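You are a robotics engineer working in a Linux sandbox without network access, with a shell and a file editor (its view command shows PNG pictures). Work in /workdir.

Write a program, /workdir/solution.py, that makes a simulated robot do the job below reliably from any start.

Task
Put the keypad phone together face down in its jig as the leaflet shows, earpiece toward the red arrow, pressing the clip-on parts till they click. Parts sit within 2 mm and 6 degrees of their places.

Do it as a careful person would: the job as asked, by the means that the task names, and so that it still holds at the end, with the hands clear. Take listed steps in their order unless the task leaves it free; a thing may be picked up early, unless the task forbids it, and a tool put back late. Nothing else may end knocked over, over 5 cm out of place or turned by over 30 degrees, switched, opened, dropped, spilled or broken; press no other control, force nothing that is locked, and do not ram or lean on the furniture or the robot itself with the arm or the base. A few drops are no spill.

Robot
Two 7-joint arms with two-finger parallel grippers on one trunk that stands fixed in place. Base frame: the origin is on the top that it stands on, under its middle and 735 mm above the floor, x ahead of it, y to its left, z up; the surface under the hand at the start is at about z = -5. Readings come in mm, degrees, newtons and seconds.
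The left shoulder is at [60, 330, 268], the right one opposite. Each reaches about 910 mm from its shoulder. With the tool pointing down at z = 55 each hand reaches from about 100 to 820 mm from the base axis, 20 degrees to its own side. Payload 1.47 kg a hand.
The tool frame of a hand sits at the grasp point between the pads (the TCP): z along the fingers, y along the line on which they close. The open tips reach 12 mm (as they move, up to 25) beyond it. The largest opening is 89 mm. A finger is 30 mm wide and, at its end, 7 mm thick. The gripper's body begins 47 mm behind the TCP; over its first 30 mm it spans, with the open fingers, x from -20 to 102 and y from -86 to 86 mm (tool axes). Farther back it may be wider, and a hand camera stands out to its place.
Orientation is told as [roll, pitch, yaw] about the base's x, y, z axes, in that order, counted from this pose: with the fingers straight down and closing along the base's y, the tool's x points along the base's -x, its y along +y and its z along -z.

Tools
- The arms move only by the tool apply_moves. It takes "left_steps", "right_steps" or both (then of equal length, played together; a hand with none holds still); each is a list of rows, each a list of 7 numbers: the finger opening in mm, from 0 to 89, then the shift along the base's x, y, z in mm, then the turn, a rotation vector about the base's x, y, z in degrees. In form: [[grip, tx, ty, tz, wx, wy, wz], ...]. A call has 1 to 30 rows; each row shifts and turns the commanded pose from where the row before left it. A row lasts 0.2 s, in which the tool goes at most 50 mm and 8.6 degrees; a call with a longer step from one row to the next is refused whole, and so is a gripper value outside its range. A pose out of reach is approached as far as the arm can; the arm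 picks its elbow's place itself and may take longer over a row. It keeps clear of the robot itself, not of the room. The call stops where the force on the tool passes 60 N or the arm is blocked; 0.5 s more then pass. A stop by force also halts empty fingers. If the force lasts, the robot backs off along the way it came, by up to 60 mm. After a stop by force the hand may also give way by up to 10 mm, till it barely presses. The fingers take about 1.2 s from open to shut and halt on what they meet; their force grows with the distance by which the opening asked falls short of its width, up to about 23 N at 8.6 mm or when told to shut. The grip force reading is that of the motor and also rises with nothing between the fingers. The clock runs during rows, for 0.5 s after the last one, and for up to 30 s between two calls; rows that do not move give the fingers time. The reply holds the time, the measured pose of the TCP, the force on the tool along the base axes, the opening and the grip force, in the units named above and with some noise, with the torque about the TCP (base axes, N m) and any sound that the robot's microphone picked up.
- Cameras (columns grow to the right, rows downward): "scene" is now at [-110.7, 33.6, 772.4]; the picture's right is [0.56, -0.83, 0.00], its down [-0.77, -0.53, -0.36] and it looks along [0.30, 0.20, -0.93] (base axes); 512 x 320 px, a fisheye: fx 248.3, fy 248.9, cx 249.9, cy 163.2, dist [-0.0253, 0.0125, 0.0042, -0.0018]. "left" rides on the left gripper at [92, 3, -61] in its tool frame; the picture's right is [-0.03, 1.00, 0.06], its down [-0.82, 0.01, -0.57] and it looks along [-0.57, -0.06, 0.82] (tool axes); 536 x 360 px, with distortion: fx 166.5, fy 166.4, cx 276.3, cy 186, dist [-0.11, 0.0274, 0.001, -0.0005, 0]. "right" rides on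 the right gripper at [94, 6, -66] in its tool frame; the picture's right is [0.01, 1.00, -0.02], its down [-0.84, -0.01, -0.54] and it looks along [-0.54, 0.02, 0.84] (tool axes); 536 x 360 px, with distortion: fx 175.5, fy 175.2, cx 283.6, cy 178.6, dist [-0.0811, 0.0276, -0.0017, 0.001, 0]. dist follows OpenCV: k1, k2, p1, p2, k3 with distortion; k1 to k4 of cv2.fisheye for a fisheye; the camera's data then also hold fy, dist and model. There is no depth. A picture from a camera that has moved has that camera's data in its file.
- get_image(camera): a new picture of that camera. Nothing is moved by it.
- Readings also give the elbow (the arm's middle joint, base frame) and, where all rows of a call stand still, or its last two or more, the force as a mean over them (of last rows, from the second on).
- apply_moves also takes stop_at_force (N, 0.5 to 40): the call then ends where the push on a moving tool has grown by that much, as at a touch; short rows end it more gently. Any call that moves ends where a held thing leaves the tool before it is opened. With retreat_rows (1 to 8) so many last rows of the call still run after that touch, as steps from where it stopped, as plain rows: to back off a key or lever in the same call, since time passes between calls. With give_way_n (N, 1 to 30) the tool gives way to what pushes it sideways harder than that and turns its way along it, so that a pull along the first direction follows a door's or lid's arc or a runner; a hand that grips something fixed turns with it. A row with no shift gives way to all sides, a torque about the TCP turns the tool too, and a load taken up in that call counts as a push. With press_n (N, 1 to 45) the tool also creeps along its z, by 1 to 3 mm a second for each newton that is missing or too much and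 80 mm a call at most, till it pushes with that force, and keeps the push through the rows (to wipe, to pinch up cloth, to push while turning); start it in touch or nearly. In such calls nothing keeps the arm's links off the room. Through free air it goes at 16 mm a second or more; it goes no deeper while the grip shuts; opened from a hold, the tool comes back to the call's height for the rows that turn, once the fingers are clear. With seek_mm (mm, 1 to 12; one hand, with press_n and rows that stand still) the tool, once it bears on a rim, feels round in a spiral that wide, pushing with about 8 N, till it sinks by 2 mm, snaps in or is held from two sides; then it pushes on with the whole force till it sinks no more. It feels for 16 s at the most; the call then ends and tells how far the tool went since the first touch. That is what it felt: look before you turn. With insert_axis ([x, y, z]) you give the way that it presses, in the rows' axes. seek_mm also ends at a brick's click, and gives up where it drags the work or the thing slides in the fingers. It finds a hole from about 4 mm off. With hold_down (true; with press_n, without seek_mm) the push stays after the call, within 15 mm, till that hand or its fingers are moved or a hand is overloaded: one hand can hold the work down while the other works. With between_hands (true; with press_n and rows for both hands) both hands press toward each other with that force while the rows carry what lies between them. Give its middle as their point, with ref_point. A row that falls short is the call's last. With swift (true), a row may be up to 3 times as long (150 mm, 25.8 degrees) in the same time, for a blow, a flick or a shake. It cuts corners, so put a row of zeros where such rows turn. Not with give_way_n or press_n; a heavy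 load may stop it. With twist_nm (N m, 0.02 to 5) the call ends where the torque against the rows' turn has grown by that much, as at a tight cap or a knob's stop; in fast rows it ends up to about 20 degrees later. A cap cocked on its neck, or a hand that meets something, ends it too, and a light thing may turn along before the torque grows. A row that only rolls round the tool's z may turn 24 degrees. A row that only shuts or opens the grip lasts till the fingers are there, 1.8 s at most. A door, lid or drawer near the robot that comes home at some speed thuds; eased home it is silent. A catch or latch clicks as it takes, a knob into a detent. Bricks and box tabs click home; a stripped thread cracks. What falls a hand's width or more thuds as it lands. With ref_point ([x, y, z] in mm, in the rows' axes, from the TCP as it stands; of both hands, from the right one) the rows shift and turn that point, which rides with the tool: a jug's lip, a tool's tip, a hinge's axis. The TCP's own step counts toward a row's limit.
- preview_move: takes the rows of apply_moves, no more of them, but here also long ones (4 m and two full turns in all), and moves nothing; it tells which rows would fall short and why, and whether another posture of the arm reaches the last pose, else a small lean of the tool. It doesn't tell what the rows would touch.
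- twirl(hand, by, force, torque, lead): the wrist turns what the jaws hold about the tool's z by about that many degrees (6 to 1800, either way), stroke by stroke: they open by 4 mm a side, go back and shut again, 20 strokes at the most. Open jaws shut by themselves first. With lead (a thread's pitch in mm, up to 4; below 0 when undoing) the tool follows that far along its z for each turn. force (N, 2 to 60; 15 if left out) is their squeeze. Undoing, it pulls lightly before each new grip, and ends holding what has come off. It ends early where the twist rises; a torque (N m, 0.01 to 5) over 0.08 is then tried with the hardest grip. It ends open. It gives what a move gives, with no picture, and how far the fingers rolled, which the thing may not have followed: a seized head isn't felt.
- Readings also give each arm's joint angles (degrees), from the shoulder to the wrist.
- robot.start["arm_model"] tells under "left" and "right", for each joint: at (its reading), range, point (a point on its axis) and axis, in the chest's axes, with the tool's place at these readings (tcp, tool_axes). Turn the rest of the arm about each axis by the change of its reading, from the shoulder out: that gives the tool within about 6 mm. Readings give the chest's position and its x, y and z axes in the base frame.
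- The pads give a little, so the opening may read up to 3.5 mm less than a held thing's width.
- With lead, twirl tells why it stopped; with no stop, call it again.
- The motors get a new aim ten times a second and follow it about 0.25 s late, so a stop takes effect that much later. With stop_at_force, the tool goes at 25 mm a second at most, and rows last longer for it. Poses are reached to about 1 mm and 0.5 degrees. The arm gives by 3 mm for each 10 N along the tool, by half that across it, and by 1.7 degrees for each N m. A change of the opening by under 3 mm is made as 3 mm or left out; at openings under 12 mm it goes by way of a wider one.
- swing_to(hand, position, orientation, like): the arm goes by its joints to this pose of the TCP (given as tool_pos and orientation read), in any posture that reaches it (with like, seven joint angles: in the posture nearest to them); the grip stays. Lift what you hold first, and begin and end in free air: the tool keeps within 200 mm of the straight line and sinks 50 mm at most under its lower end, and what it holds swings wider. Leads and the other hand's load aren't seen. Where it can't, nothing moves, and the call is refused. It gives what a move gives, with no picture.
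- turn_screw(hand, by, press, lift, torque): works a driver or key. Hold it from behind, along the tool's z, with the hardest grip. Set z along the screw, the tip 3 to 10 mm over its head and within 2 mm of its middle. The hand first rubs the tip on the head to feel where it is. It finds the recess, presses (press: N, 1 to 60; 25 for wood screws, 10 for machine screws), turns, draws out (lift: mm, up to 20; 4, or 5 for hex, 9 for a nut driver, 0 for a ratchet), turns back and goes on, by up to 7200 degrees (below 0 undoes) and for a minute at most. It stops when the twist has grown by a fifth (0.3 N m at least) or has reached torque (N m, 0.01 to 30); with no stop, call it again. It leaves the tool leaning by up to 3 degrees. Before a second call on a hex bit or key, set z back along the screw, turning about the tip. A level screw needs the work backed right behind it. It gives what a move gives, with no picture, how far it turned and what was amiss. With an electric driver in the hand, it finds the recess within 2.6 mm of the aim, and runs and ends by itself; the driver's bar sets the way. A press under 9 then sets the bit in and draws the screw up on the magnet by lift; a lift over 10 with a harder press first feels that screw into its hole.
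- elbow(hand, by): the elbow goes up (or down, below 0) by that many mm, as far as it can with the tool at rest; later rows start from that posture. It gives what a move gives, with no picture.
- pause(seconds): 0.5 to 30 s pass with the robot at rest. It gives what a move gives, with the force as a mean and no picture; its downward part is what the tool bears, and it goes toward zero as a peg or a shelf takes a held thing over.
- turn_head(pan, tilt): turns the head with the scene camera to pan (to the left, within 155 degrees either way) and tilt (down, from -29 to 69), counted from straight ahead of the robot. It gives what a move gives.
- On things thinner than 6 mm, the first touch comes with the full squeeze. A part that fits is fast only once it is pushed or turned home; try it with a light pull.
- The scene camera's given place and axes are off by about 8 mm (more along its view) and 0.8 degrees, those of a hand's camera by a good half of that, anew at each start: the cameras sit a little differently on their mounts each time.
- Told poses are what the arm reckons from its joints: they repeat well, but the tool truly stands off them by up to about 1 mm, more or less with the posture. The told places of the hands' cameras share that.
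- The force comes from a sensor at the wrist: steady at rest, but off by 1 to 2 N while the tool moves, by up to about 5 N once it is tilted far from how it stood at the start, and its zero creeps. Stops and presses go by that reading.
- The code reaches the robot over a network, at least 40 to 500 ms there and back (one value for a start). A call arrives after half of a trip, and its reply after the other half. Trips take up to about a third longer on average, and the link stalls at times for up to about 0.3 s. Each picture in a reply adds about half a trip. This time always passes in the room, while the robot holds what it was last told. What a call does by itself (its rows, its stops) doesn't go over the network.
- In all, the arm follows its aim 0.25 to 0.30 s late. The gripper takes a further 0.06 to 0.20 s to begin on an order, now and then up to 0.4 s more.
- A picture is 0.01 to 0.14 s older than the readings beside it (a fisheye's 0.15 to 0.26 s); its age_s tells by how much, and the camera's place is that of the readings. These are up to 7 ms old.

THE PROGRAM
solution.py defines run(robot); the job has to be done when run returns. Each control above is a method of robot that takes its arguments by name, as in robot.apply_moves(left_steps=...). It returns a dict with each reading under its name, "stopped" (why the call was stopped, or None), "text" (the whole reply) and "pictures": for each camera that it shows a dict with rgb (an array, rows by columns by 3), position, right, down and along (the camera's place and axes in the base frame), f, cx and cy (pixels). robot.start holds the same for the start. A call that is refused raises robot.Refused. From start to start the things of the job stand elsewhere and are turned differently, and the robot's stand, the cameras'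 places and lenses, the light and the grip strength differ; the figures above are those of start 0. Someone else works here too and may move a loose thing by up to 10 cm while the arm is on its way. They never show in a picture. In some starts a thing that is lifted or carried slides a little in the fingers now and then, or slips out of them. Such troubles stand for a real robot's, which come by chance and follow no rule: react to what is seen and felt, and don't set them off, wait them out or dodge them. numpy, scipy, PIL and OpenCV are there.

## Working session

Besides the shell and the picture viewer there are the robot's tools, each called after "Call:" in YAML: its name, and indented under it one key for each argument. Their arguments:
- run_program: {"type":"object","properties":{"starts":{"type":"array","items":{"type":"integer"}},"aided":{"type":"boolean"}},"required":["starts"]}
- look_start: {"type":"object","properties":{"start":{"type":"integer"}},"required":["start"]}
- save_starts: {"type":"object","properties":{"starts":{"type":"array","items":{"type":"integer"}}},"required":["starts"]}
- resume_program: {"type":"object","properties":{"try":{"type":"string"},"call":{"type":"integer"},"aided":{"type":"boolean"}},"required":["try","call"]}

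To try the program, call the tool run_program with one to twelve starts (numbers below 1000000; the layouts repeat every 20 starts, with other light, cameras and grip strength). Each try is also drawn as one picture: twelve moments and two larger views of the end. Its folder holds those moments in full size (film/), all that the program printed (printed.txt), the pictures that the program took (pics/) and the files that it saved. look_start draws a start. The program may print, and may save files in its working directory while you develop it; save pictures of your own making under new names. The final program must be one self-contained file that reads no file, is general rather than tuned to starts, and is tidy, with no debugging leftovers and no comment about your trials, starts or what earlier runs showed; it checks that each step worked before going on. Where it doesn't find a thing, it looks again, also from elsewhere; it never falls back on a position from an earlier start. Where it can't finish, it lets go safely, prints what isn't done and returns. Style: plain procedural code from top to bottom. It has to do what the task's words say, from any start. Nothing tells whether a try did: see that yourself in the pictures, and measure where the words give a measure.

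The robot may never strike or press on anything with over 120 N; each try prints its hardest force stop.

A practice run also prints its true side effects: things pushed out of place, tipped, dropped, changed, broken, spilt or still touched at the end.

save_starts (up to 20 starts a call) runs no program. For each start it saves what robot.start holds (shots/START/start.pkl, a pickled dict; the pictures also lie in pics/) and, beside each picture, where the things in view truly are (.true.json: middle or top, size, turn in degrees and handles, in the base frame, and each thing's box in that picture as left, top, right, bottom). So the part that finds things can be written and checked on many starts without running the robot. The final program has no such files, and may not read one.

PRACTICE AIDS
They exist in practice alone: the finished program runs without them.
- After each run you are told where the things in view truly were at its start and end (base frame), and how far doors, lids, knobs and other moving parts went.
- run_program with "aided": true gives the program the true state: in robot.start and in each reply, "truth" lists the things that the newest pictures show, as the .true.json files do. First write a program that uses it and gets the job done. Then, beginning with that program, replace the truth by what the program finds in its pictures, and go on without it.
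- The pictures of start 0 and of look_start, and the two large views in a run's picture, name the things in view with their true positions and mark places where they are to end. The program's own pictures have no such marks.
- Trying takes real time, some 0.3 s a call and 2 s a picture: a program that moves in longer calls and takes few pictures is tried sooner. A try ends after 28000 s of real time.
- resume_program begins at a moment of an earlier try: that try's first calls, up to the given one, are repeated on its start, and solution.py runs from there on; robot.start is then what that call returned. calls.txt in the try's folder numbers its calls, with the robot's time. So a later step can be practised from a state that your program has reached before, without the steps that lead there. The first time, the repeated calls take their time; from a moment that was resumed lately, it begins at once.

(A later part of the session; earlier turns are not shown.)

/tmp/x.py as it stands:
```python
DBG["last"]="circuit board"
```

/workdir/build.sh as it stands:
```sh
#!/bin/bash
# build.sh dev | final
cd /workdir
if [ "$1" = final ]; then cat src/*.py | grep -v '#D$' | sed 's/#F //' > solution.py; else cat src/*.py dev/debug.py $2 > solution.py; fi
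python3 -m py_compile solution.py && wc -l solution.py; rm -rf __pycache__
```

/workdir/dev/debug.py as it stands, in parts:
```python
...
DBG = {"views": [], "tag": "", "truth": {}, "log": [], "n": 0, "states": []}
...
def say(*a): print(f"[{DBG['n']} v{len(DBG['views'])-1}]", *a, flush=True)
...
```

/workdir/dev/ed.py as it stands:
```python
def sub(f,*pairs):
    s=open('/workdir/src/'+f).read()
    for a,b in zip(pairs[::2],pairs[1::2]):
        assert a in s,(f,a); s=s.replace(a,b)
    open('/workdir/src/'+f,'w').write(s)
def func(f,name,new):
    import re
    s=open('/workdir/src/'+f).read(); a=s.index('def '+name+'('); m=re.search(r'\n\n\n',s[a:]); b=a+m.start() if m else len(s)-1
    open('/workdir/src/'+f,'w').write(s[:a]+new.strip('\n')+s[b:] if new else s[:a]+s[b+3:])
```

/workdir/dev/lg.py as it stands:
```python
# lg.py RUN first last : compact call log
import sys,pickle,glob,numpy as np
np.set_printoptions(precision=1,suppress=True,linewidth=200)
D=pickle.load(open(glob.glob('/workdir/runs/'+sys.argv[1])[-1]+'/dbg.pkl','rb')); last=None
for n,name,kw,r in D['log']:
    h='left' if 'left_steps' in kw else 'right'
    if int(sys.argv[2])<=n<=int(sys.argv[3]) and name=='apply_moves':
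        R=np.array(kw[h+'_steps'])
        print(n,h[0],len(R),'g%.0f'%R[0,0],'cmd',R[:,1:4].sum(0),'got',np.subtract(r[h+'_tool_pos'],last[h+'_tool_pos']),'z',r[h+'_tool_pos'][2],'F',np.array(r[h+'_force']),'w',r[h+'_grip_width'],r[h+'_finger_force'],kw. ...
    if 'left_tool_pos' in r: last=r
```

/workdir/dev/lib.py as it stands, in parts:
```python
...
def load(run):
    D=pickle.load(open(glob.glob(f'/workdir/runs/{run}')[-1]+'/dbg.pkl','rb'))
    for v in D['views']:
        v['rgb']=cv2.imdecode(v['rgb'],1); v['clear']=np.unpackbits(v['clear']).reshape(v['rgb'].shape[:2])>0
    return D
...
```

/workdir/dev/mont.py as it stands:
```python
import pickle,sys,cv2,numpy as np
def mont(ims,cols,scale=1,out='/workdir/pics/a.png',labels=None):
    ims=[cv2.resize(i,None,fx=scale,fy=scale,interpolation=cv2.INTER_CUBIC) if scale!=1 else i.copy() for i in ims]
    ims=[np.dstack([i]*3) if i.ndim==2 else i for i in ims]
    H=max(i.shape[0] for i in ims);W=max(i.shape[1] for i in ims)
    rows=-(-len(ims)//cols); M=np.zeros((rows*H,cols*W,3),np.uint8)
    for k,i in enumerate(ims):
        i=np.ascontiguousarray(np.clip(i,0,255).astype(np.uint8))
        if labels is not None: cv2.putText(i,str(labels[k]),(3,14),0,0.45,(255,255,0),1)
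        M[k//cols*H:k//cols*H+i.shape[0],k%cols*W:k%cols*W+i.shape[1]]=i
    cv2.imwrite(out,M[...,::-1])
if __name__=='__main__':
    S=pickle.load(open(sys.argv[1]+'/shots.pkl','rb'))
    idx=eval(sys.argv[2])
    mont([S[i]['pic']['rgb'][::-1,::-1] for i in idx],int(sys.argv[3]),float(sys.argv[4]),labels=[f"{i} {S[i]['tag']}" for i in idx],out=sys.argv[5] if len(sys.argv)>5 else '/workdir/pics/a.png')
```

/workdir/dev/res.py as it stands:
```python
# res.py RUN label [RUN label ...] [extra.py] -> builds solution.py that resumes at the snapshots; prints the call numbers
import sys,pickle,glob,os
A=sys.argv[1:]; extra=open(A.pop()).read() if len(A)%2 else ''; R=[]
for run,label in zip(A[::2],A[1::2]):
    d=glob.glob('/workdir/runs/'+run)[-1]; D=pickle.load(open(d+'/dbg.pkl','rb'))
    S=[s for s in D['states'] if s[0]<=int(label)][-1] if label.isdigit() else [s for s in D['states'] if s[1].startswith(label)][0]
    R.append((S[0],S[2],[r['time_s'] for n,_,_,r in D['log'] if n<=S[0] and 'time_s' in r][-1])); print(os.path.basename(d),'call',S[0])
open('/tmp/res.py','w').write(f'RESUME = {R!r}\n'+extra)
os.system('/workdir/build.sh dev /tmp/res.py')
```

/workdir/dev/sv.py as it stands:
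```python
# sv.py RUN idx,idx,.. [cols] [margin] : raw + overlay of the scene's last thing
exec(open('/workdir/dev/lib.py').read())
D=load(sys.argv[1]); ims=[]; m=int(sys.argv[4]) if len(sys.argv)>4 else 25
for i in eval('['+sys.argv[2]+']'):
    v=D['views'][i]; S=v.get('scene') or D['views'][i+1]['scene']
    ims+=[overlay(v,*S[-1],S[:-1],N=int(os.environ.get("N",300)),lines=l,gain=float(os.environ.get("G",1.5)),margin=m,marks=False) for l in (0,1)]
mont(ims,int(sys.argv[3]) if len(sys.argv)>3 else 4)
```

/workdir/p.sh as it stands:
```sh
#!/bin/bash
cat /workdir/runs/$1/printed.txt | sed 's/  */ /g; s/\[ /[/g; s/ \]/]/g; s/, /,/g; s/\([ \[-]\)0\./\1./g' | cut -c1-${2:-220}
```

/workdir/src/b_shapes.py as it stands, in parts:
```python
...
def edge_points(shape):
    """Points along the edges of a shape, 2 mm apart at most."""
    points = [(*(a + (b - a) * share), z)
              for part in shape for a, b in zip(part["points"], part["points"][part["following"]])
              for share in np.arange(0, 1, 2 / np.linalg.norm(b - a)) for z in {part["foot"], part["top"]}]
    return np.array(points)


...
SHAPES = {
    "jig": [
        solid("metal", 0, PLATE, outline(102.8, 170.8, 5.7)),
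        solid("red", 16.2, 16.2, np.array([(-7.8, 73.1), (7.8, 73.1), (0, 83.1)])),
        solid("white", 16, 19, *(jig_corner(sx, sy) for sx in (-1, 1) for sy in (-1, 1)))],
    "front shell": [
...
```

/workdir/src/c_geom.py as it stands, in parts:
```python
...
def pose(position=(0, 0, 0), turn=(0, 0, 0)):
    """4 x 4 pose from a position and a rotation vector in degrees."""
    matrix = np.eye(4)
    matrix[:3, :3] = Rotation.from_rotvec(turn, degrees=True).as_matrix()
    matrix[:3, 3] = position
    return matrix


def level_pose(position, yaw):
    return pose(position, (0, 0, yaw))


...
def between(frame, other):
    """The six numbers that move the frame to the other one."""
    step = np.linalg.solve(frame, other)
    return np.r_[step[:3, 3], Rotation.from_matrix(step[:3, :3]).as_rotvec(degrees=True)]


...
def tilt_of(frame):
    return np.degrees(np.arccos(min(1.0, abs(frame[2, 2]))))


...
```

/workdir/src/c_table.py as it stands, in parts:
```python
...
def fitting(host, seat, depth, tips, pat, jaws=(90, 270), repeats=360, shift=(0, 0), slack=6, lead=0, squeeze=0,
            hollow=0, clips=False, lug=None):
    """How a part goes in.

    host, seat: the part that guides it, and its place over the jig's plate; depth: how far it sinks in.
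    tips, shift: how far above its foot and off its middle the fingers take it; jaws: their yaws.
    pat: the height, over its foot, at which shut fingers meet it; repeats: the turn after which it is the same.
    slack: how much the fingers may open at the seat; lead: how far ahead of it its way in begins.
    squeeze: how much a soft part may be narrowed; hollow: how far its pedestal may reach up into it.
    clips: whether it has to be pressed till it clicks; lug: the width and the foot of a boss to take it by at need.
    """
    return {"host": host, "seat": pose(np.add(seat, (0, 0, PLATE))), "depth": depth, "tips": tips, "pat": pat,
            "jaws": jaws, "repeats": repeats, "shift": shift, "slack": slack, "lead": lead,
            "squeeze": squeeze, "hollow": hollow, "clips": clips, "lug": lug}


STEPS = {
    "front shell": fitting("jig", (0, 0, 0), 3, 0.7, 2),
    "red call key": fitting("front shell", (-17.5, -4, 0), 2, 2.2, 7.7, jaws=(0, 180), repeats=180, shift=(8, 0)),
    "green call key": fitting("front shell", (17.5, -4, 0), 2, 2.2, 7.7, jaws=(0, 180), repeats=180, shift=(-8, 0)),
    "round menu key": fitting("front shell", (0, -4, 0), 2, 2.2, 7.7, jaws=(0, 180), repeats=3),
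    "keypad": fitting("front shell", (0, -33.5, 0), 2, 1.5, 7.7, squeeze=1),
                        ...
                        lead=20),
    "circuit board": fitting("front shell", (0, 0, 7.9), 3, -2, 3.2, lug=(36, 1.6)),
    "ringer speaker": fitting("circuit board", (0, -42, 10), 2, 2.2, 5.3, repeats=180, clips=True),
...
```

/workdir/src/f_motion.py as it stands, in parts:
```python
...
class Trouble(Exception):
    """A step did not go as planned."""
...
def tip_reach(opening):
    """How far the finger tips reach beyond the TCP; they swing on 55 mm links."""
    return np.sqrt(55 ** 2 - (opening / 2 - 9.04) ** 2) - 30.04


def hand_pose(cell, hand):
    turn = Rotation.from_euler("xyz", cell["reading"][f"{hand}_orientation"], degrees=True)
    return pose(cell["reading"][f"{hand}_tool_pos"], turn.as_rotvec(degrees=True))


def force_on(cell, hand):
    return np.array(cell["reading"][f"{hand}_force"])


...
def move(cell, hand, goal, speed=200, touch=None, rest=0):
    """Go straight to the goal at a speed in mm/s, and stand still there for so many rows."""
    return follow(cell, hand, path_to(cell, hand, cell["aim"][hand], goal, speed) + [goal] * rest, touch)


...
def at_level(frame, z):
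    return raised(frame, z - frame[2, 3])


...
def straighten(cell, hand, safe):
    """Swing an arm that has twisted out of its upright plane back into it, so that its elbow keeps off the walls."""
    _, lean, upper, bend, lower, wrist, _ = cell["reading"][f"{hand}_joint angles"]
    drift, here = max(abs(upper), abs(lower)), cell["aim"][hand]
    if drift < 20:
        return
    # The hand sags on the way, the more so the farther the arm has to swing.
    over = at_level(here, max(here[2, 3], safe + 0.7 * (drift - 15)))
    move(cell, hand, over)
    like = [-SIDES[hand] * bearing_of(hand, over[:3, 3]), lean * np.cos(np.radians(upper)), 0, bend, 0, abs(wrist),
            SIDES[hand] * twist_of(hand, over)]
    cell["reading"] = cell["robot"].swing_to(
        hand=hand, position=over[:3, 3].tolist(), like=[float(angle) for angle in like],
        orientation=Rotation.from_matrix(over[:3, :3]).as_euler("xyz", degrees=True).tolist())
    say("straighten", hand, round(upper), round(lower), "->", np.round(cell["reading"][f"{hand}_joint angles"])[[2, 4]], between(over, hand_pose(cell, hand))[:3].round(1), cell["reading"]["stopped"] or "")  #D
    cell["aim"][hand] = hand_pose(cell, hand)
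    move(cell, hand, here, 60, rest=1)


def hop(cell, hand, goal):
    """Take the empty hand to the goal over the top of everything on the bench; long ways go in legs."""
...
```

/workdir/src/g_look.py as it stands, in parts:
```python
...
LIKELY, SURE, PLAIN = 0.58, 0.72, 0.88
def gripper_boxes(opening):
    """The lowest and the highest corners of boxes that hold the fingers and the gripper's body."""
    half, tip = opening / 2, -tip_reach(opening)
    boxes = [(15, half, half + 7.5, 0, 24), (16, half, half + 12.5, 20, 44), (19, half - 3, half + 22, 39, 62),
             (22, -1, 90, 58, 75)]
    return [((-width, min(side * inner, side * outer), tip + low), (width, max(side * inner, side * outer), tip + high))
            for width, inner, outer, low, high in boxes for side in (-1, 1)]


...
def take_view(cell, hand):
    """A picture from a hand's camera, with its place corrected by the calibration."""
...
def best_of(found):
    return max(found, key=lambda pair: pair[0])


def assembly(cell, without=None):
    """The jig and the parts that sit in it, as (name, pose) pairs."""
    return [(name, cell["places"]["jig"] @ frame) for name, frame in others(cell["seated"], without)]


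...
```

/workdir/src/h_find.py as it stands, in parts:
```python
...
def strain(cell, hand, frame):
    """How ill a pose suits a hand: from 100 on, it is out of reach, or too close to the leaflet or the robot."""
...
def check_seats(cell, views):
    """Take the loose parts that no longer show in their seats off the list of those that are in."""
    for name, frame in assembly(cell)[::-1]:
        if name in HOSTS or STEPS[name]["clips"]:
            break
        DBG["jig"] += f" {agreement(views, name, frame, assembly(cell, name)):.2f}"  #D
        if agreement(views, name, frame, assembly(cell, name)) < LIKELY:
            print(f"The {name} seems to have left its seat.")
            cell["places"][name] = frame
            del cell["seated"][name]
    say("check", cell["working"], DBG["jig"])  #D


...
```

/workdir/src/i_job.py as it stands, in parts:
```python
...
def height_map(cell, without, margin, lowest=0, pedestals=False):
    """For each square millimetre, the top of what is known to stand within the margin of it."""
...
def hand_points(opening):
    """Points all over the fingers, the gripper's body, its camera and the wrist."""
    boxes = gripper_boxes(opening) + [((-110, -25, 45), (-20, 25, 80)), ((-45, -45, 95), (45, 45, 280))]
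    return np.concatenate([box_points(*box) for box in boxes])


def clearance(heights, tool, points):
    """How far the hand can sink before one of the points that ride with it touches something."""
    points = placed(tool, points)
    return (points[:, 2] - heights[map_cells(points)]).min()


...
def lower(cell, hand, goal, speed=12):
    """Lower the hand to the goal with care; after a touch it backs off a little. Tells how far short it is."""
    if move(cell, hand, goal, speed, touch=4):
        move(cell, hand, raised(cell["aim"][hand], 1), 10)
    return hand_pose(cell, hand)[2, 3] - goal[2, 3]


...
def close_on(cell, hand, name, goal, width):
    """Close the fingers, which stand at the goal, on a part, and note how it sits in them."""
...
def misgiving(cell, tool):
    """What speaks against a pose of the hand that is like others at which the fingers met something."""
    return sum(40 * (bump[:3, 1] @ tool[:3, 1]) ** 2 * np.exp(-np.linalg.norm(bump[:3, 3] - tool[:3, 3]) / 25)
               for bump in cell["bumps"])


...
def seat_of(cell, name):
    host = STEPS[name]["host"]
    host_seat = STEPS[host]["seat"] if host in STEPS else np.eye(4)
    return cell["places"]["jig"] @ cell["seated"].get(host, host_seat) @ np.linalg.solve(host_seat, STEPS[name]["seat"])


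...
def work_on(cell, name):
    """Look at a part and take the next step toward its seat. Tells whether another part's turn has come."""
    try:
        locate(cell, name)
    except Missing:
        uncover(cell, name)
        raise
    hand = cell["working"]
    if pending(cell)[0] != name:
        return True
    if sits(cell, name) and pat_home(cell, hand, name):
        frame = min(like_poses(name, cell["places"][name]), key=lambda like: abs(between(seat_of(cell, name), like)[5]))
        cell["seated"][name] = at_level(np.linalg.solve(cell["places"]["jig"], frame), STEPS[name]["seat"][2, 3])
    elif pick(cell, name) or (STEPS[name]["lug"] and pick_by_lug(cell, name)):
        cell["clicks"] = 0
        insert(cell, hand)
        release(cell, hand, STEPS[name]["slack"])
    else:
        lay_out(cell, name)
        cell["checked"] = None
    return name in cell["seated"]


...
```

```bash
cd /workdir; ./p.sh '032*' 130; ./p.sh '033*' 130
```

```text
[639 v-1] == circuit board
[645 v-1] straighten left 23 0 -> [23. 1.] [-.4 .2 .5] 
[651 v0] straighten left 22 -1 -> [22. -1.] [-.2 .2 -.3] 
[653 v1] check left jig .89 [-.1 -.2 .1 .] .77 .95 .86 .87 .77 .84
[656 v1] straighten left 27 -5 -> [7. -1.] [.3 .3 .2] 
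[660 v3] near .28 [14.4 9.5 24.4 4.6 10.1 14.]
[660 v3] locate circuit board left .86 [.9 -.3 1.3 .7 14.5 14.] foot 6.95 
[666 v5] near .83 [.8 -.4 1.2 .7 14.2 14.]
[666 v5] locate circuit board left .83 [.8 -.4 1.3 .7 14.2 14.] foot 6.95 
[672 v5] lug True [.1 .5 4.9] tilt 14
circuit board: the fingers didn't come to rest on the circuit board
[678 v7] check left jig .89 [.1 . -.2 -.] .77 .95 .88 .88 .77 .84
[684 v9] near .83 [.8 -.3 1.2 .6 14.1 14.]
[684 v9] locate circuit board left .83 [.8 -.3 1.2 .6 14.1 14.] foot 7.04 
[690 v9] lug True [. -.5 8.1] tilt 14
circuit board: the fingers didn't come to rest on the circuit board
[695 v11] check left jig .89 [.1 .1 .2 .] .74 .95 .87 .88 .78 .83
[701 v13] near .83 [.9 -.2 1.3 .7 14.5 14.]
[701 v13] locate circuit board left .83 [.9 -.2 1.3 .7 14.6 14.] foot 7.02 
[701 v13] push circuit board left [-8. .] cost 112
[705 v13] straighten left 20 -10 -> [. -.] [-.2 -.1 .6] 
[717 v15] check left jig .90 [-.2 -. -.1 -.] .76 .94 .85 .87 .76 .82
[723 v17] near .78 [.5 -. .5 .6 12.3 12.]
[723 v17] locate circuit board left .79 [.5 . .5 .6 12.4 12.] foot 6.38 
[729 v17] lug True [-.1 -.3 7.9] tilt 12
circuit board: the fingers didn't come to rest on the circuit board
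[734 v19] check left jig .90 [.1 .1 -.1 -.] .77 .95 .86 .88 .79 .83
[740 v21] near .79 [.5 -.2 .8 .6 12.7 12.]
[740 v21] locate circuit board left .8 [.5 -.2 .7 .6 12.4 12.] foot 6.72 
[740 v21] lay out circuit board left cost 57 width 50 depth 2.4 tilt 12
[745 v21] blocked 10.5
[745 v21] lay out circuit board left cost 84 width 50 depth 2.4 tilt 12
[750 v21] blocked 10.6
[750 v21] push circuit board left [20. -2.] cost 143
[763 v23] check left jig .84 [-.2 .1 . .1] .74 .95 .87 .87 .75 .84
[769 v25] near .75 [1.1 .2 .6 -.2 11.8 11.]
[769 v25] locate circuit board left .76 [1.1 .2 .6 -.2 11.7 11.] foot 5.6 
[769 v25] push circuit board left [-8. -.] cost 131
[782 v27] check left jig .84 [-. -.2 .1 .] .75 .95 .86 .87 .79 .84
[788 v29] near .79 [.9 .2 1.4 .7 11.4 11.]
[788 v29] locate circuit board left .79 [.9 .2 1.4 .7 11.3 11.] foot 5.28 
[788 v29] push circuit board left [5. 6.] cost 172
[801 v31] check left jig .83 [. .2 .1 -.] .76 .93 .85 .85 .76 .85
[807 v33] near .82 [1.1 .2 1.7 .7 11.5 11.]
[807 v33] locate circuit board left .82 [1.1 .2 1.7 .7 11.5 11.] foot 5.5 
[807 v33] push circuit board left [-6. 5.] cost 135
[811 v33] straighten left 29 -16 -> [2. -1.] [-.3 -.2 .6] 
[823 v35] check left jig .87 [-.1 .1 .2 -.] .90 .87 .84 .84 .75 .85
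[829 v37] near .9 [1.2 .3 1.8 .6 11.9 11.]
[829 v37] locate circuit board left .9 [1.2 .3 1.8 .6 11.8 11.] foot 5.38 
[829 v37] push circuit board left [8. .] cost 185
[842 v39] check left jig .84 [-.4 .1 -. .3] .76 .94 .85 .85 .77 .85
[848 v41] near .8 [.9 . 1.8 .4 11.9 11.]
[848 v41] locate circuit board left .8 [.8 . 1.8 .4 11.9 11.] foot 5.41 
[848 v41] push circuit board left [5. 6.] cost 167
[861 v43] check left jig .83 [.1 -.3 -.4 -.] .75 .94 .86 .87 .78 .85
[867 v45] near .85 [.9 .1 1.8 .4 11.5 11.]
[867 v45] locate circuit board left .85 [.9 .1 1.8 .4 11.5 11.] foot 5.76 
[867 v45] push circuit board left [-6. 5.] cost 154
[878 v45] straighten left 24 -4 -> [13. -1.] [-.2 . -.] 
[883 v47] check left jig .87 [.2 .4 .3 .] .91 .87 .83 .83 .76 .84
[889 v49] near .91 [1.1 .2 1.6 .3 11.7 11.]
[889 v49] locate circuit board left .91 [1.1 .2 1.6 .3 11.7 11.] foot 5.27 
[889 v49] push circuit board left [8. .] cost 160
[902 v51] check left jig .84 [-.6 . -.2 .4] .77 .95 .84 .86 .76 .84
[908 v53] near .81 [.9 .3 1.6 .1 11.5 11.]
[908 v53] locate circuit board left .82 [.8 .3 1.6 .1 11.4 11.] foot 5.52 
[908 v53] push circuit board left [-8. -.] cost 164
[921 v55] check left jig .84 [-.1 -.1 .1 -.1] .77 .95 .84 .85 .78 .86
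[927 v57] near .8 [.2 .2 1.4 .3 11.5 11.]
[927 v57] locate circuit board left .81 [.2 .2 1.5 .3 11.3 11.] foot 5.3 
[927 v57] push circuit board left [-. 8.] cost 168
[940 v59] check left jig .85 [.6 .6 .2 .6] .74 .94 .82 .86 .75 .85
[946 v61] near .76 [1.3 -.4 .7 -. 12.5 12.]
[946 v61] locate circuit board left .76 [1.3 -.4 .6 . 12.6 12.] foot 5.21 
[946 v61] push circuit board left [6. 6.] cost 174
[950 v61] straighten left 20 -8 -> [2. -1.] [. .4 .2] 
[962 v63] check left jig .85 [-.5 -.3 .1 -.5] .76 .93 .83 .84 .76 .84
[968 v65] near .57 [.6 -.4 1.2 .6 11.5 11.]
[968 v65] locate circuit board left .57 [.6 -.4 1.2 .6 11.5 11.] foot 4.69 
[974 v67] near .55 [.6 -.4 1.2 .5 11.8 11.]
[974 v67] locate circuit board left .55 [.6 -.4 1.2 .5 11.8 11.] foot 4.72 
[982 v69] straighten left -23 -19 -> [-1. -1.] [-.5 -.1 -.2] 
[991 v70] straighten right 21 11 -> [. .] [-.1 .8 .2] 
[998 v73] survey circuit .94,
[1002 v73] straighten right 31 -2 -> [3. -.] [-.2 .3 .5] 
[1006 v75] check right jig .84 [-.1 -.1 .6 -.2] .78 .93 .80 .83 .79 .86
[1012 v77] near .59 [.4 . 1.1 .4 11.3 11.]
[1012 v77] locate circuit board right .59 [.4 . 1.1 .4 11.3 11.] foot 4.9 
[1018 v79] near .59 [.3 . .9 .3 10.7 11.]
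[1018 v79] locate circuit board right .59 [.3 . .9 .3 10.7 11.] foot 4.76 
[1018 v79] push circuit board right [-6. 5.] cost 174
Giving up (circuit board: no success in 16 attempts).
Not put in: circuit board,ringer speaker,camera,rear frame,battery,back cover
[1025 v79] == parking
[1030 v79] straighten right -21 -12 -> [. .] [-.5 . -.] 
 real 808 cpu 219 views 80
[697 v-1] == circuit board
[703 v-1] straighten right 24 1 -> [. .] [-. .2 .1] 
[707 v1] check right jig .76 [.4 .2 .4 .1] .70 .94 .76 .83 .61 .71
[711 v3] near .44 [14.9 70.4 13.4 179.4 1.1 22.]
solution.py:468: RuntimeWarning: invalid value encountered in scalar power
 return np.mean(scores or [0]) ** SHADE_POWERS.get(name,1)
[711 v3] locate circuit board right .44 [14.9 70.4 13.4 179.4 1.1 22.] foot 21.92 jig .76 [-.1 . .1 .]
[715 v5] near .42 [8.6 70.3 12.2 .4 2.3 22.]
[715 v5] locate circuit board right .42 [8.6 70.3 12.2 .4 2.3 22.] foot 20.76 jig .74 [.1 -.1 -.1 .]
[722 v7] straighten right -26 -21 -> [-2. -1.] [.1 .2 -.] 
[730 v8] straighten left 36 16 -> [1. .] [-.2 -.3 -.1] 
[737 v11] survey circuit .90,
[741 v11] straighten left 23 -6 -> [1. -.] [.4 .5 .2] 
[745 v13] check left jig .77 [-.3 -.1 -.4 .2] .69 .93 .75 .80 .65 .65
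[751 v15] near .81 [-.2 .3 .3 -.4 21.8 22.]
[751 v15] locate circuit board left .82 [-.2 .3 .3 -.4 21.8 22.] foot 9.35 
[757 v15] lug True [. -.8 6.2] tilt 22
circuit board: the fingers didn't come to rest on the circuit board
[762 v17] check left jig .76 [.1 .3 -. .] .68 .93 .74 .80 .65 .64
[768 v19] near .81 [-.3 .4 .6 -.4 21.8 22.]
[768 v19] locate circuit board left .81 [-.3 .4 .6 -.4 21.8 22.] foot 9.66 
[774 v19] lug True [.1 -. 6.3] tilt 22
circuit board: the fingers didn't come to rest on the circuit board
[779 v21] check left jig .78 [.2 .1 -. .] .70 .94 .72 .81 .61 .62
[785 v23] near .8 [-.3 .2 -. -.4 21.6 22.]
[785 v23] locate circuit board left .81 [-.3 .2 . -.5 21.7 22.] foot 9.07 
[785 v23] push circuit board left [8. -1.] cost 112
[789 v23] straighten left 21 -9 -> [2. -1.] [.1 .2 .2] 
[802 v25] check left jig .76 [-.2 -.1 . .] .67 .95 .72 .80 .62 .65
[808 v27] near .82 [-.4 .4 .3 .5 21.6 22.]
[808 v27] locate circuit board left .82 [-.4 .4 .3 .5 21.6 22.] foot 9.37 
[814 v27] lug True [.1 -. 6.3] tilt 22
circuit board: the fingers didn't come to rest on the circuit board
[819 v29] check left jig .77 [-. .1 -. -.] .69 .94 .70 .78 .69 .65
[825 v31] near .81 [-.4 .3 .3 .4 21.6 22.]
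[825 v31] locate circuit board left .82 [-.4 .3 .3 .4 21.6 22.] foot 9.37 
[825 v31] push circuit board left [-8. 1.] cost 118
[839 v33] check left jig .77 [.1 -.2 .1 .] .68 .94 .71 .81 .65 .62
[845 v35] near .81 [.2 .6 .1 -.4 21.6 22.]
[845 v35] locate circuit board left .81 [.2 .6 .1 -.3 21.6 22.] foot 9.13 
[845 v35] push circuit board left [-8. 1.] cost 138
[858 v37] check left jig .78 [.1 .1 -.2 -.] .70 .94 .69 .77 .65 .63
[864 v39] near .8 [-.8 .3 . -.3 21.8 22.]
[864 v39] locate circuit board left .8 [-.8 .3 . -.3 21.8 22.] foot 9.26 
[864 v39] push circuit board left [8. -1.] cost 141
[877 v41] check left jig .78 [-.2 .1 .1 -.] .71 .94 .75 .81 .61 .64
[883 v43] near .76 [-.4 .5 .4 .3 20.8 21.]
[883 v43] locate circuit board left .76 [-.4 .5 .4 .3 20.8 21.] foot 9.48 
[883 v43] push circuit board left [-8. 1.] cost 150
[896 v45] check left jig .79 [.1 -. .2 .] .72 .94 .73 .80 .63 .65
[902 v47] near .78 [.3 .6 .2 .4 20.6 21.]
[902 v47] locate circuit board left .78 [.3 .6 .3 .4 20.6 21.] foot 9.15 
[902 v47] push circuit board left [8. -1.] cost 150
[906 v47] straighten left 22 -10 -> [-1. .] [-.4 -. .4] 
[918 v49] check left jig .77 [-. .1 -.2 -.] .68 .94 .74 .81 .64 .66
[924 v51] near .78 [-.1 .4 .3 .1 20.2 20.]
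[924 v51] locate circuit board left .78 [-.1 .4 .3 .1 20.1 20.] foot 9.37 
[924 v51] push circuit board left [8. -1.] cost 173
[937 v53] check left jig .78 [-.1 -. .1 -.1] .70 .94 .74 .80 .61 .62
[943 v55] near .76 [. .7 .2 .3 19.6 20.]
[943 v55] locate circuit board left .76 [. .7 .2 .4 19.6 20.] foot 9.2 
[943 v55] push circuit board left [-5. 6.] cost 129
[956 v57] check left jig .78 [-.1 . -.1 .] .70 .94 .71 .80 .62 .66
[962 v59] near .8 [.4 .6 .4 .4 19.8 20.]
[962 v59] locate circuit board left .8 [.4 .6 .4 .4 19.8 20.] foot 9.44 
[962 v59] push circuit board left [-1. -8.] cost 133
[975 v61] check left jig .85 [.1 .2 -.1 -.] .69 .93 .74 .81 .65 .64
[981 v63] near .8 [. -.3 .4 -.3 21.6 22.]
[981 v63] locate circuit board left .8 [-. -.3 .4 -.3 21.6 22.] foot 9.57 
[981 v63] push circuit board left [-1. -8.] cost 159
[994 v65] check left jig .85 [-.2 -.2 . .] .69 .93 .76 .79 .64 .66
[1000 v67] near .81 [-.1 -.1 .2 -.3 21.5 21.]
[1000 v67] locate circuit board left .81 [-.1 -.1 .2 -.3 21.5 21.] foot 9.32 
[1000 v67] push circuit board left [-5. 6.] cost 167
[1004 v67] straighten left 20 -15 -> [-1. .] [.5 -.1 .2] 
[1014 v67] straighten left -21 6 -> [1. -.] [-.3 .3 .2] 
[1019 v69] check left jig .86 [.1 -. -.1 .] .68 .93 .74 .80 .62 .61
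[1025 v71] near .81 [. -.4 .2 -.3 21.4 21.]
[1025 v71] locate circuit board left .81 [. -.4 .2 -.3 21.4 21.] foot 9.35 
[1025 v71] push circuit board left [-1. -8.] cost 169
[1038 v73] check left jig .85 [.1 -. .1 -.] .68 .94 .75 .81 .62 .65
[1044 v75] near .81 [-.1 -.3 .3 -.2 21.5 22.]
[1044 v75] locate circuit board left .81 [-.1 -.3 .4 -.2 21.4 22.] foot 9.43 
[1044 v75] push circuit board left [-8. 1.] cost 186
Giving up (circuit board: no success in 16 attempts).
Not put in: circuit board,ringer speaker,camera,rear frame,battery,back cover
[1051 v75] == parking
 real 685 cpu 217 views 76
```

```bash
cd /workdir; python3 dev/lg.py 032_start45 668 673 60;  python3 dev/lg.py 032_start45 687 691 60; python3 dev/lg.py 032_start45 743 745 60; python3 dev/lg.py 033_start50 754 758 60; N=400 G=1.5 python3 dev/sv.py 032_start45 5,21,65 3 40
```

```text
668 l 4 g39 cmd [-0.2  8.8  0. ] got [-0.1  8.8 -0.1] z 80.4 F [ 0.3 -0.2  0. ] w 38.4 0.0  
669 l 5 g39 cmd [  0.    0.  -28.3] got [ -0.3   0.  -28.6] z 51.8 F [-0.3  0.2 -0.3] w 38.4 0.0  
670 l 4 g39 cmd [ 0.  -2.2 -8.7] got [ 0.3 -1.6 -3.6] z 48.2 F [ 0.1  0.1 -0.1] w 38.4 0.1 4 stopped in row 4 (left hand): the force on the tool changed 
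671 l 1 g39 cmd [0. 0. 1.] got [-0.1  0.1  0.9] z 49.1 F [-0.1  0.2 -0.3] w 38.4 0.0  
672 l 22 g39 cmd [ -0.   -2.8 -12.4] got [-0.1 -1.  -3.6] z 45.5 F [-0.2 -0.7 -0.4] w 38.4 0.0 2 stopped in row 8 (left hand): the force on the tool changed 
673 l 3 g89 cmd [ 0.   0.  35.2] got [ 0.5  1.  34.9] z 80.4 F [-0.2  0.   0.1] w 88.8 0.0  
687 l 5 g39 cmd [  0.    0.  -28.2] got [ -0.4   0.2 -28.6] z 51.9 F [ 0.  -0.1 -0.1] w 39.2 0.0  
688 l 4 g39 cmd [ 0.  -2.3 -8.7] got [ 0.4 -1.5 -3.7] z 48.2 F [ 0.1  0.2 -0.1] w 39.2 0.1 4 stopped in row 4 (left hand): the force on the tool changed 
689 l 1 g39 cmd [0. 0. 1.] got [-0.2  0.4  0.8] z 49.0 F [ 0.   0.  -0.1] w 39.2 0.1  
690 l 22 g39 cmd [  0.   -3.2 -12.7] got [ 0.3 -0.4 -0.8] z 48.2 F [ 0.  -0.1  0.2] w 39.2 0.0 2 stopped in row 4 (left hand): the force on the tool changed 
691 l 3 g89 cmd [ 0.  0. 32.] got [-0.4  0.3 32.4] z 80.6 F [-0.4  0.  -0.3] w 88.8 0.0  
743 l 5 g55 cmd [  0.    0.  -27.2] got [  0.4  -0.1 -26.7] z 50.8 F [ 0.2  0.3 -0.3] w 54.8 0.1  
744 l 6 g55 cmd [ -0.2  -2.9 -13.3] got [-0.4 -1.6 -3.6] z 47.2 F [ 0.  -0.1  0.9] w 54.8 0.0 4 stopped in row 4 (left hand): the force on the tool changed 
745 l 1 g55 cmd [0. 0. 1.] got [0.1 0.2 0.9] z 48.1 F [ 0.2  0.1 -0.2] w 54.8 0.0  
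754 l 5 g39 cmd [  0.    0.  -27.5] got [ -0.3   0.1 -28.5] z 50.0 F [-0.2 -0.3 -0.2] w 39.2 0.0  
755 l 4 g39 cmd [ 0.3  3.3 -8.4] got [ 0.6  1.5 -4.5] z 45.5 F [-0.6  0.4  1.3] w 39.2 0.1 4 stopped in row 4 (left hand): the force on the tool changed 
756 l 1 g39 cmd [0. 0. 1.] got [-0.1  0.2  1.1] z 46.6 F [-0.2 -0.3 -0.3] w 39.2 0.1  
757 l 19 g39 cmd [  0.1   3.8 -10.6] got [-0.4  0.6 -0.9] z 45.7 F [-0.1 -0.2  0.2] w 39.2 0.1 2 stopped in row 4 (left hand): the force on the tool changed 
758 l 3 g89 cmd [ 0.   0.  32.6] got [ 0.6 -0.6 32.9] z 78.6 F [-0.2 -0.4 -0.1] w 88.4 0.1  
```

View /workdir/pics/a.png

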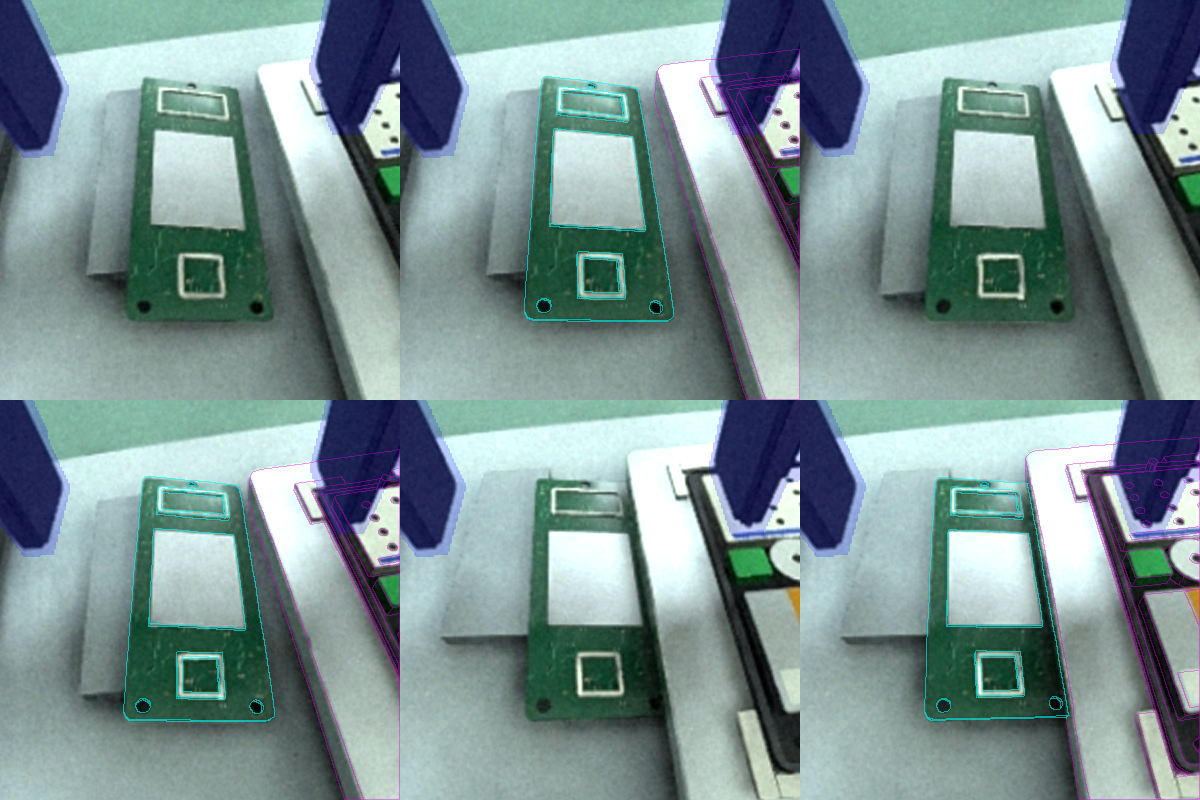

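```bash
cd /workdir; python3 - <<'E'
import pickle,numpy as np,glob
np.set_printoptions(precision=2,suppress=True,linewidth=200)
D=pickle.load(open('/workdir/runs/032_start45/dbg.pkl','rb')); last=None
for n,name,kw,r in D['log']:
    if n in (670,672,690,744): print(n,round(r['time_s']-last['time_s'],1),np.array(kw['left_steps'][0]),r['stopped'],r['left_orientation'],r['left_tool_pos'],r['left_torque'],r['left_joint angles'],r['text'].split('\n')[-3:] if n==670 else '')
    if 'time_s' in r: last=r
E
python3 dev/lg.py 032_start45 727 729 60; python3 dev/lg.py 033_start50 772 774 60
```

```text
670 1.6 [39.    0.   -0.55 -2.18 -0.    0.   -0.  ] stopped in row 4 (left hand): the force on the tool changed by as much as was asked; the commanded pose now lies on the row's line, as far along as the tool got [14.0, 0.5, 177.3] [273.8, -73.9, 48.2] [-0.03, 0.01, 0.01] [55.1, 11.4, 6.8, 141.6, 20.2, 15.8, 39.8] ['chest axes: [[1.0, 0.0, 0.0], [0.0, 1.0, 0.0], [0.0, 0.0, 1.0]]', 'head pan, tilt: [-27.5, 59.0]', "stopped in row 4 (left hand): the force on the tool changed by as much as was asked; the commanded pose now lies on the row's line, as far along as the tool got"]
672 2.4 [39.   -0.   -0.13 -0.57 -0.   -0.    0.01] stopped in row 8 (left hand): the force on the tool changed by as much as was asked; the commanded pose now lies on the row's line, as far along as the tool got [14.0, 0.5, 177.3] [273.6, -74.8, 45.5] [-0.09, -0.02, 0.02] [55.0, 12.0, 7.0, 141.4, 20.5, 15.3, 39.7] 
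690 1.5 [39.    0.   -0.14 -0.58 -0.   -0.    0.  ] stopped in row 4 (left hand): the force on the tool changed by as much as was asked; the commanded pose now lies on the row's line, as far along as the tool got [14.1, 0.6, 177.6] [273.8, -72.9, 48.2] [0.02, -0.02, 0.0] [50.7, 11.4, 10.8, 142.0, 17.9, 15.1, 41.8] 
744 1.6 [55.   -0.04 -0.48 -2.21 -0.    0.    0.  ] stopped in row 4 (left hand): the force on the tool changed by as much as was asked; the commanded pose now lies on the row's line, as far along as the tool got [12.7, 0.0, 175.3] [337.2, -77.9, 47.2] [-0.02, 0.03, 0.0] [53.2, 17.2, 1.5, 131.7, 20.3, 22.7, 31.6] 
727 l 4 g39 cmd [ 0.  -1.9 -8.8] got [-0.3  0.  -3.8] z 47.3 F [0.1 0.3 0.3] w 38.8 0.1 4 stopped in row 3 (left hand): the force on the tool changed 
728 l 1 g39 cmd [0. 0. 1.] got [0.1 0.2 0.9] z 48.2 F [ 0.3  0.4 -0.2] w 38.8 0.1  
729 l 21 g39 cmd [ -0.   -2.7 -12.3] got [-0.1 -0.4 -0.6] z 47.6 F [ 0.2 -0.2 -0.1] w 38.8 0.1 2 stopped in row 4 (left hand): the force on the tool changed 
772 l 4 g39 cmd [ 0.3  3.3 -8.4] got [ 0.   1.9 -5.6] z 45.5 F [-0.4  0.2  1.4] w 39.2 0.1 4 stopped in row 4 (left hand): the force on the tool changed 
773 l 1 g39 cmd [0. 0. 1.] got [-0.1  0.9  0.8] z 46.3 F [-0.3 -0.7 -0.1] w 39.2 0.1  
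774 l 19 g39 cmd [  0.5   4.  -10.4] got [ 0.3 -0.3 -0.5] z 45.8 F [-0.3 -0.3  0.5] w 39.2 0.1 2 stopped in row 5 (left hand): the force on the tool changed 
```

```bash
cd /workdir; cat > /tmp/e.py <<'E'
exec(open('/workdir/dev/ed.py').read())
sub('d_fit.py','return np.mean(scores or [0]) **','return max(np.mean(scores or [0]), 0) **')
E
python3 /tmp/e.py; cat > /tmp/x2.py <<'E'
_lug = pick_by_lug
def pick_by_lug(cell, name):
    hand = cell["working"]
    try: _lug(cell, name)
    except Trouble: pass
    take_view(cell, hand); DBG["views"][-1]["scene"] = assembly(cell) + [(name, cell["places"][name])]
    for _ in range(4):
        move(cell, hand, cell["aim"][hand] @ pose((0, 0, -1)), 3, rest=2)
        say(hand_pose(cell, hand)[:3, 3], force_on(cell, hand), cell["reading"][f"{hand}_torque"])
    take_view(cell, hand); DBG["views"][-1]["scene"] = assembly(cell) + [(name, cell["places"][name])]
    raise ValueError
E
python3 dev/res.py 030_start45 639 /tmp/x2.py
```

```text
1696 solution.py
030_start45 call 639
```

Call:
resume_program:
  try: "030_start45"
  call: 639
  aided: true

```text
start 45: the program ran to its end; ended at 1040 s after 39 calls; force stops 0; side effects: kp jig is still touched; picture: runs/034_start45/film.png
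truly, at the start (base frame, mm): front shell middle [266.0, 106.0, 21.0], turned -84.0 degrees; display middle [214.0, 209.0, 19.0], turned -94.0 degrees; keypad middle [289.0, 211.0, 19.0], turned -83.0 degrees; round menu key middle [212.0, 280.0, 19.0], turned -88.0 degrees; green call key middle [267.0, 282.0, 19.0], turned -88.0 degrees; red call key middle [322.0, 283.0, 19.0], turned -88.0 degrees; earpiece middle [351.0, 213.0, 18.0], turned 98.0 degrees; green circuit board middle [262.0, -109.0, 18.0], turned -101.0 degrees; camera middle [383.0, -95.0, 19.0], turned -88.0 degrees; ringer speaker middle [395.0, -162.0, 18.0], turned -49.0 degrees; rear frame middle [265.0, -194.0, 22.0], turned 92.0 degrees; small battery middle [401.0, -249.0, 19.0], turned -4.0 degrees; orange back cover middle [268.0, -281.0, 20.0], turned 92.0 degrees; keypad phone leaflet middle [570.0, 8.0, 129.0], turned -88.0 degrees; phone jig middle [300.0, 8.0, 17.0], turned -88.0 degrees; keypad phone parts board middle [305.0, 8.0, 11.0], turned -88.0 degrees
truly, at the end (base frame, mm): front shell middle [300.0, 8.0, 29.0], turned -88.0 degrees; display middle [328.0, 9.0, 28.0], turned -88.0 degrees; keypad middle [267.0, 7.0, 28.0], turned -88.0 degrees; round menu key middle [296.0, 8.0, 28.0], turned -93.0 degrees; green call key middle [296.0, -10.0, 28.0], turned -88.0 degrees; red call key middle [295.0, 25.0, 28.0], turned -88.0 degrees; earpiece middle [355.0, 9.0, 29.0], turned -88.0 degrees; green circuit board middle [273.0, -81.0, 16.0], turned -93.0 degrees; camera middle [383.0, -95.0, 19.0], turned -88.0 degrees; ringer speaker middle [395.0, -162.0, 18.0], turned -49.0 degrees; rear frame middle [265.0, -194.0, 22.0], turned 92.0 degrees; small battery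 middle [401.0, -249.0, 19.0], turned -4.0 degrees; orange back cover middle [268.0, -281.0, 20.0], turned 92.0 degrees; keypad phone parts board middle [305.0, 8.0, 11.0], turned -88.0 degrees; phone jig middle [300.0, 8.0, 17.0], turned -88.0 degrees; keypad phone leaflet middle [570.0, 8.0, 129.0], turned -88.0 degrees
                                                                                                                                                                                                                                                                                                                                                                                                                                                                                                                                                                                                                                                                                                                                                                                                                                                                                                                                                                                                                                                                                                                                                                                                                                                                                                                                                                                                                                                                                                                                                                                                                                                                                                                                                                                                                                                                                                                                                                                                                                                                                                                                                            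                                                                                                                                                                                                                                                                                                                                                                                                                 real 75 cpu 17 views 8
```

```bash
cd /workdir; ./p.sh '034*' 130 | grep -A5 "lug T"; python3 - <<'E'
exec(open('/workdir/dev/lib.py').read())
D=load('034*'); V=D['views']
im=np.hstack([cv2.resize(v['rgb'][::-1,::-1][0:260,130:400],None,fx=2.2,fy=2.2,interpolation=cv2.INTER_CUBIC) for v in V[-2:]])
cv2.imwrite('pics/a.png',np.clip(im[...,::-1]*1.5,0,255).astype(np.uint8))
E
```

```text
[672 v5] lug True [-.1 -.3 8.] tilt 14
[674 v6] [273.8 -73.7 48.1] [-.4 .8 2.4] [.07,-.01,0.02]
[675 v6] [273.8 -73.8 48.] [-.9 1.3 4.5] [.15,0.0,0.02]
[676 v6] [273.8 -73.9 48.] [-1.7 2.3 6.9] [.21,-.04,0.06]
[677 v6] [273.8 -74. 47.9] [-2.1 2.9 9.1] [.32,0.01,0.07]
Traceback (most recent call last):
```

View /workdir/pics/a.png

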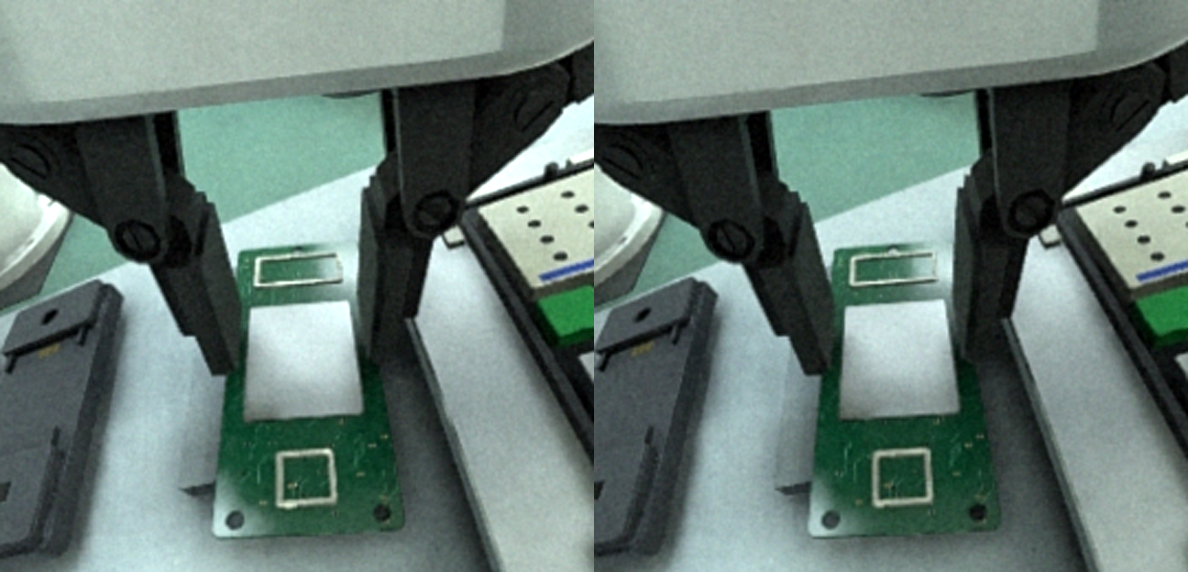

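```bash
cd /workdir; cat > /tmp/e.py <<'E'
exec(open('/workdir/dev/ed.py').read())
sub('g_look.py','(15, half, half + 7.5, 0, 24), (16, half, half + 12.5, 20, 44)','(15, half, half + 7.5, 0, 9), (15, half, half + 13, 8, 44)')
sub('c_table.py','lug=(36, 1.6))','lug=edge_points(SHAPES["circuit board"][1:2]))','lug: the width and the foot of a boss','lug: the edges of a boss')
func('i_job.py','pick_by_lug','''
def pick_by_lug(cell, name):
    """Set the finger tips down on a thin part and take it by the boss on its top. Tells whether that could be done."""
    hand, frame, lug = cell["working"], cell["places"][name], STEPS[name]["lug"]
    if lug is None or frame[2, 2] < 0.8:
        return False
    heights, options = height_map(cell, name, 1), []
    for jaws, width in zip((90, 0, 270, 180), np.tile(np.ptp(lug, axis=0)[:2], 2)):
        grasp = level_pose((*lug.mean(0)[:2], lug[:, 2].min() + tip_reach(width)), jaws)
        cost = (strain(cell, hand, frame @ grasp) + strain(cell, hand, seat_of(cell, name) @ grasp) / 2
                + misgiving(cell, frame @ grasp) + 100 * (clearance(heights, frame @ grasp, hand_points(width + 4)) < -1))
        options.append((-cost, grasp, width))
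    merit, grasp, width = best_of(options)
    if merit < -100:
        return False
    goal, cell["grip"][hand] = frame @ grasp, width + 4
    hop(cell, hand, goal @ pose((0, 0, 12)))
    lower(cell, hand, goal @ pose((0, 0, 3)))
    touched = move(cell, hand, goal @ pose((0, 0, -4)), 3, touch=2.5)
    say("  lug", touched, between(goal, hand_pose(cell, hand))[:3].round(1), "tilt", round(tilt_of(goal)), width)  #D
    if not touched or between(goal, hand_pose(cell, hand))[2] > 1.5:
        cell["bumps"].append(goal)
        raise Trouble(f"the fingers didn't come to rest on the {name}")
    close_on(cell, hand, name, goal, width)
    cell["load"] = name, at_level(cell["load"][1], -grasp[2, 3])
    return True
''')
sub('i_job.py','(STEPS[name]["lug"] and pick_by_lug(cell, name))','pick_by_lug(cell, name)')
sub('h_find.py','assembly(cell, name)) < LIKELY:','assembly(cell, name)) < 0.45:')
sub('f_motion.py','''cell["reading"]["stopped"] or "")  #D''','''cell["reading"]["stopped"] or "") if drift > 40 or cell["reading"]["stopped"] else 0  #D''')
E
python3 /tmp/e.py;  python3 dev/res.py 030_start45 639 030_start50 702 /tmp/x.py
```

```text
1691 solution.py
030_start45 call 639
030_start50 call 697
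```

Call:
resume_program:
  try: "030_start45"
  call: 639
  aided: true

```text
start 45: the program ran to its end; ended at 1941 s after 517 calls; force stops 0; side effects: none; picture: runs/035_start45/film.png
truly, at the start (base frame, mm): front shell middle [266.0, 106.0, 21.0], turned -84.0 degrees; display middle [214.0, 209.0, 19.0], turned -94.0 degrees; keypad middle [289.0, 211.0, 19.0], turned -83.0 degrees; round menu key middle [212.0, 280.0, 19.0], turned -88.0 degrees; green call key middle [267.0, 282.0, 19.0], turned -88.0 degrees; red call key middle [322.0, 283.0, 19.0], turned -88.0 degrees; earpiece middle [351.0, 213.0, 18.0], turned 98.0 degrees; green circuit board middle [262.0, -109.0, 18.0], turned -101.0 degrees; camera middle [383.0, -95.0, 19.0], turned -88.0 degrees; ringer speaker middle [395.0, -162.0, 18.0], turned -49.0 degrees; rear frame middle [265.0, -194.0, 22.0], turned 92.0 degrees; small battery middle [401.0, -249.0, 19.0], turned -4.0 degrees; orange back cover middle [268.0, -281.0, 20.0], turned 92.0 degrees; keypad phone leaflet middle [570.0, 8.0, 129.0], turned -88.0 degrees; phone jig middle [300.0, 8.0, 17.0], turned -88.0 degrees; keypad phone parts board middle [305.0, 8.0, 11.0], turned -88.0 degrees
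truly, at the end (base frame, mm): front shell middle [300.0, 8.0, 29.0], turned -88.0 degrees; display middle [328.0, 9.0, 28.0], turned -88.0 degrees; keypad middle [267.0, 7.0, 28.0], turned -88.0 degrees; round menu key middle [296.0, 7.0, 28.0], turned -93.0 degrees; green call key middle [296.0, -10.0, 28.0], turned -88.0 degrees; red call key middle [296.0, 25.0, 28.0], turned -88.0 degrees; earpiece middle [355.0, 9.0, 29.0], turned -88.0 degrees; green circuit board middle [320.0, -85.0, 16.0], turned -92.0 degrees; camera middle [386.0, -96.0, 19.0], turned -91.0 degrees; ringer speaker middle [395.0, -163.0, 18.0], turned -49.0 degrees; rear frame middle [266.0, -194.0, 22.0], turned 92.0 degrees; small battery middle [401.0, -249.0, 19.0], turned -4.0 degrees; orange back cover middle [268.0, -282.0, 20.0], turned 92.0 degrees
                                                                                                                                                                                                                                                                                                                                                                                                                                                                                                                                                                                                                                                                                                                                                                                                                                                                                                                                                                                                                                                                                                                                                                                                                                                                                                                                                                                                                                                                                                                                                                                                            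                                                                                                                                                                                                                                                                                                                                                                                                                                                                                                                                                                                                                                                                                                                                                                                                                                                                                                                                                             real 980 cpu 246 views 106
```

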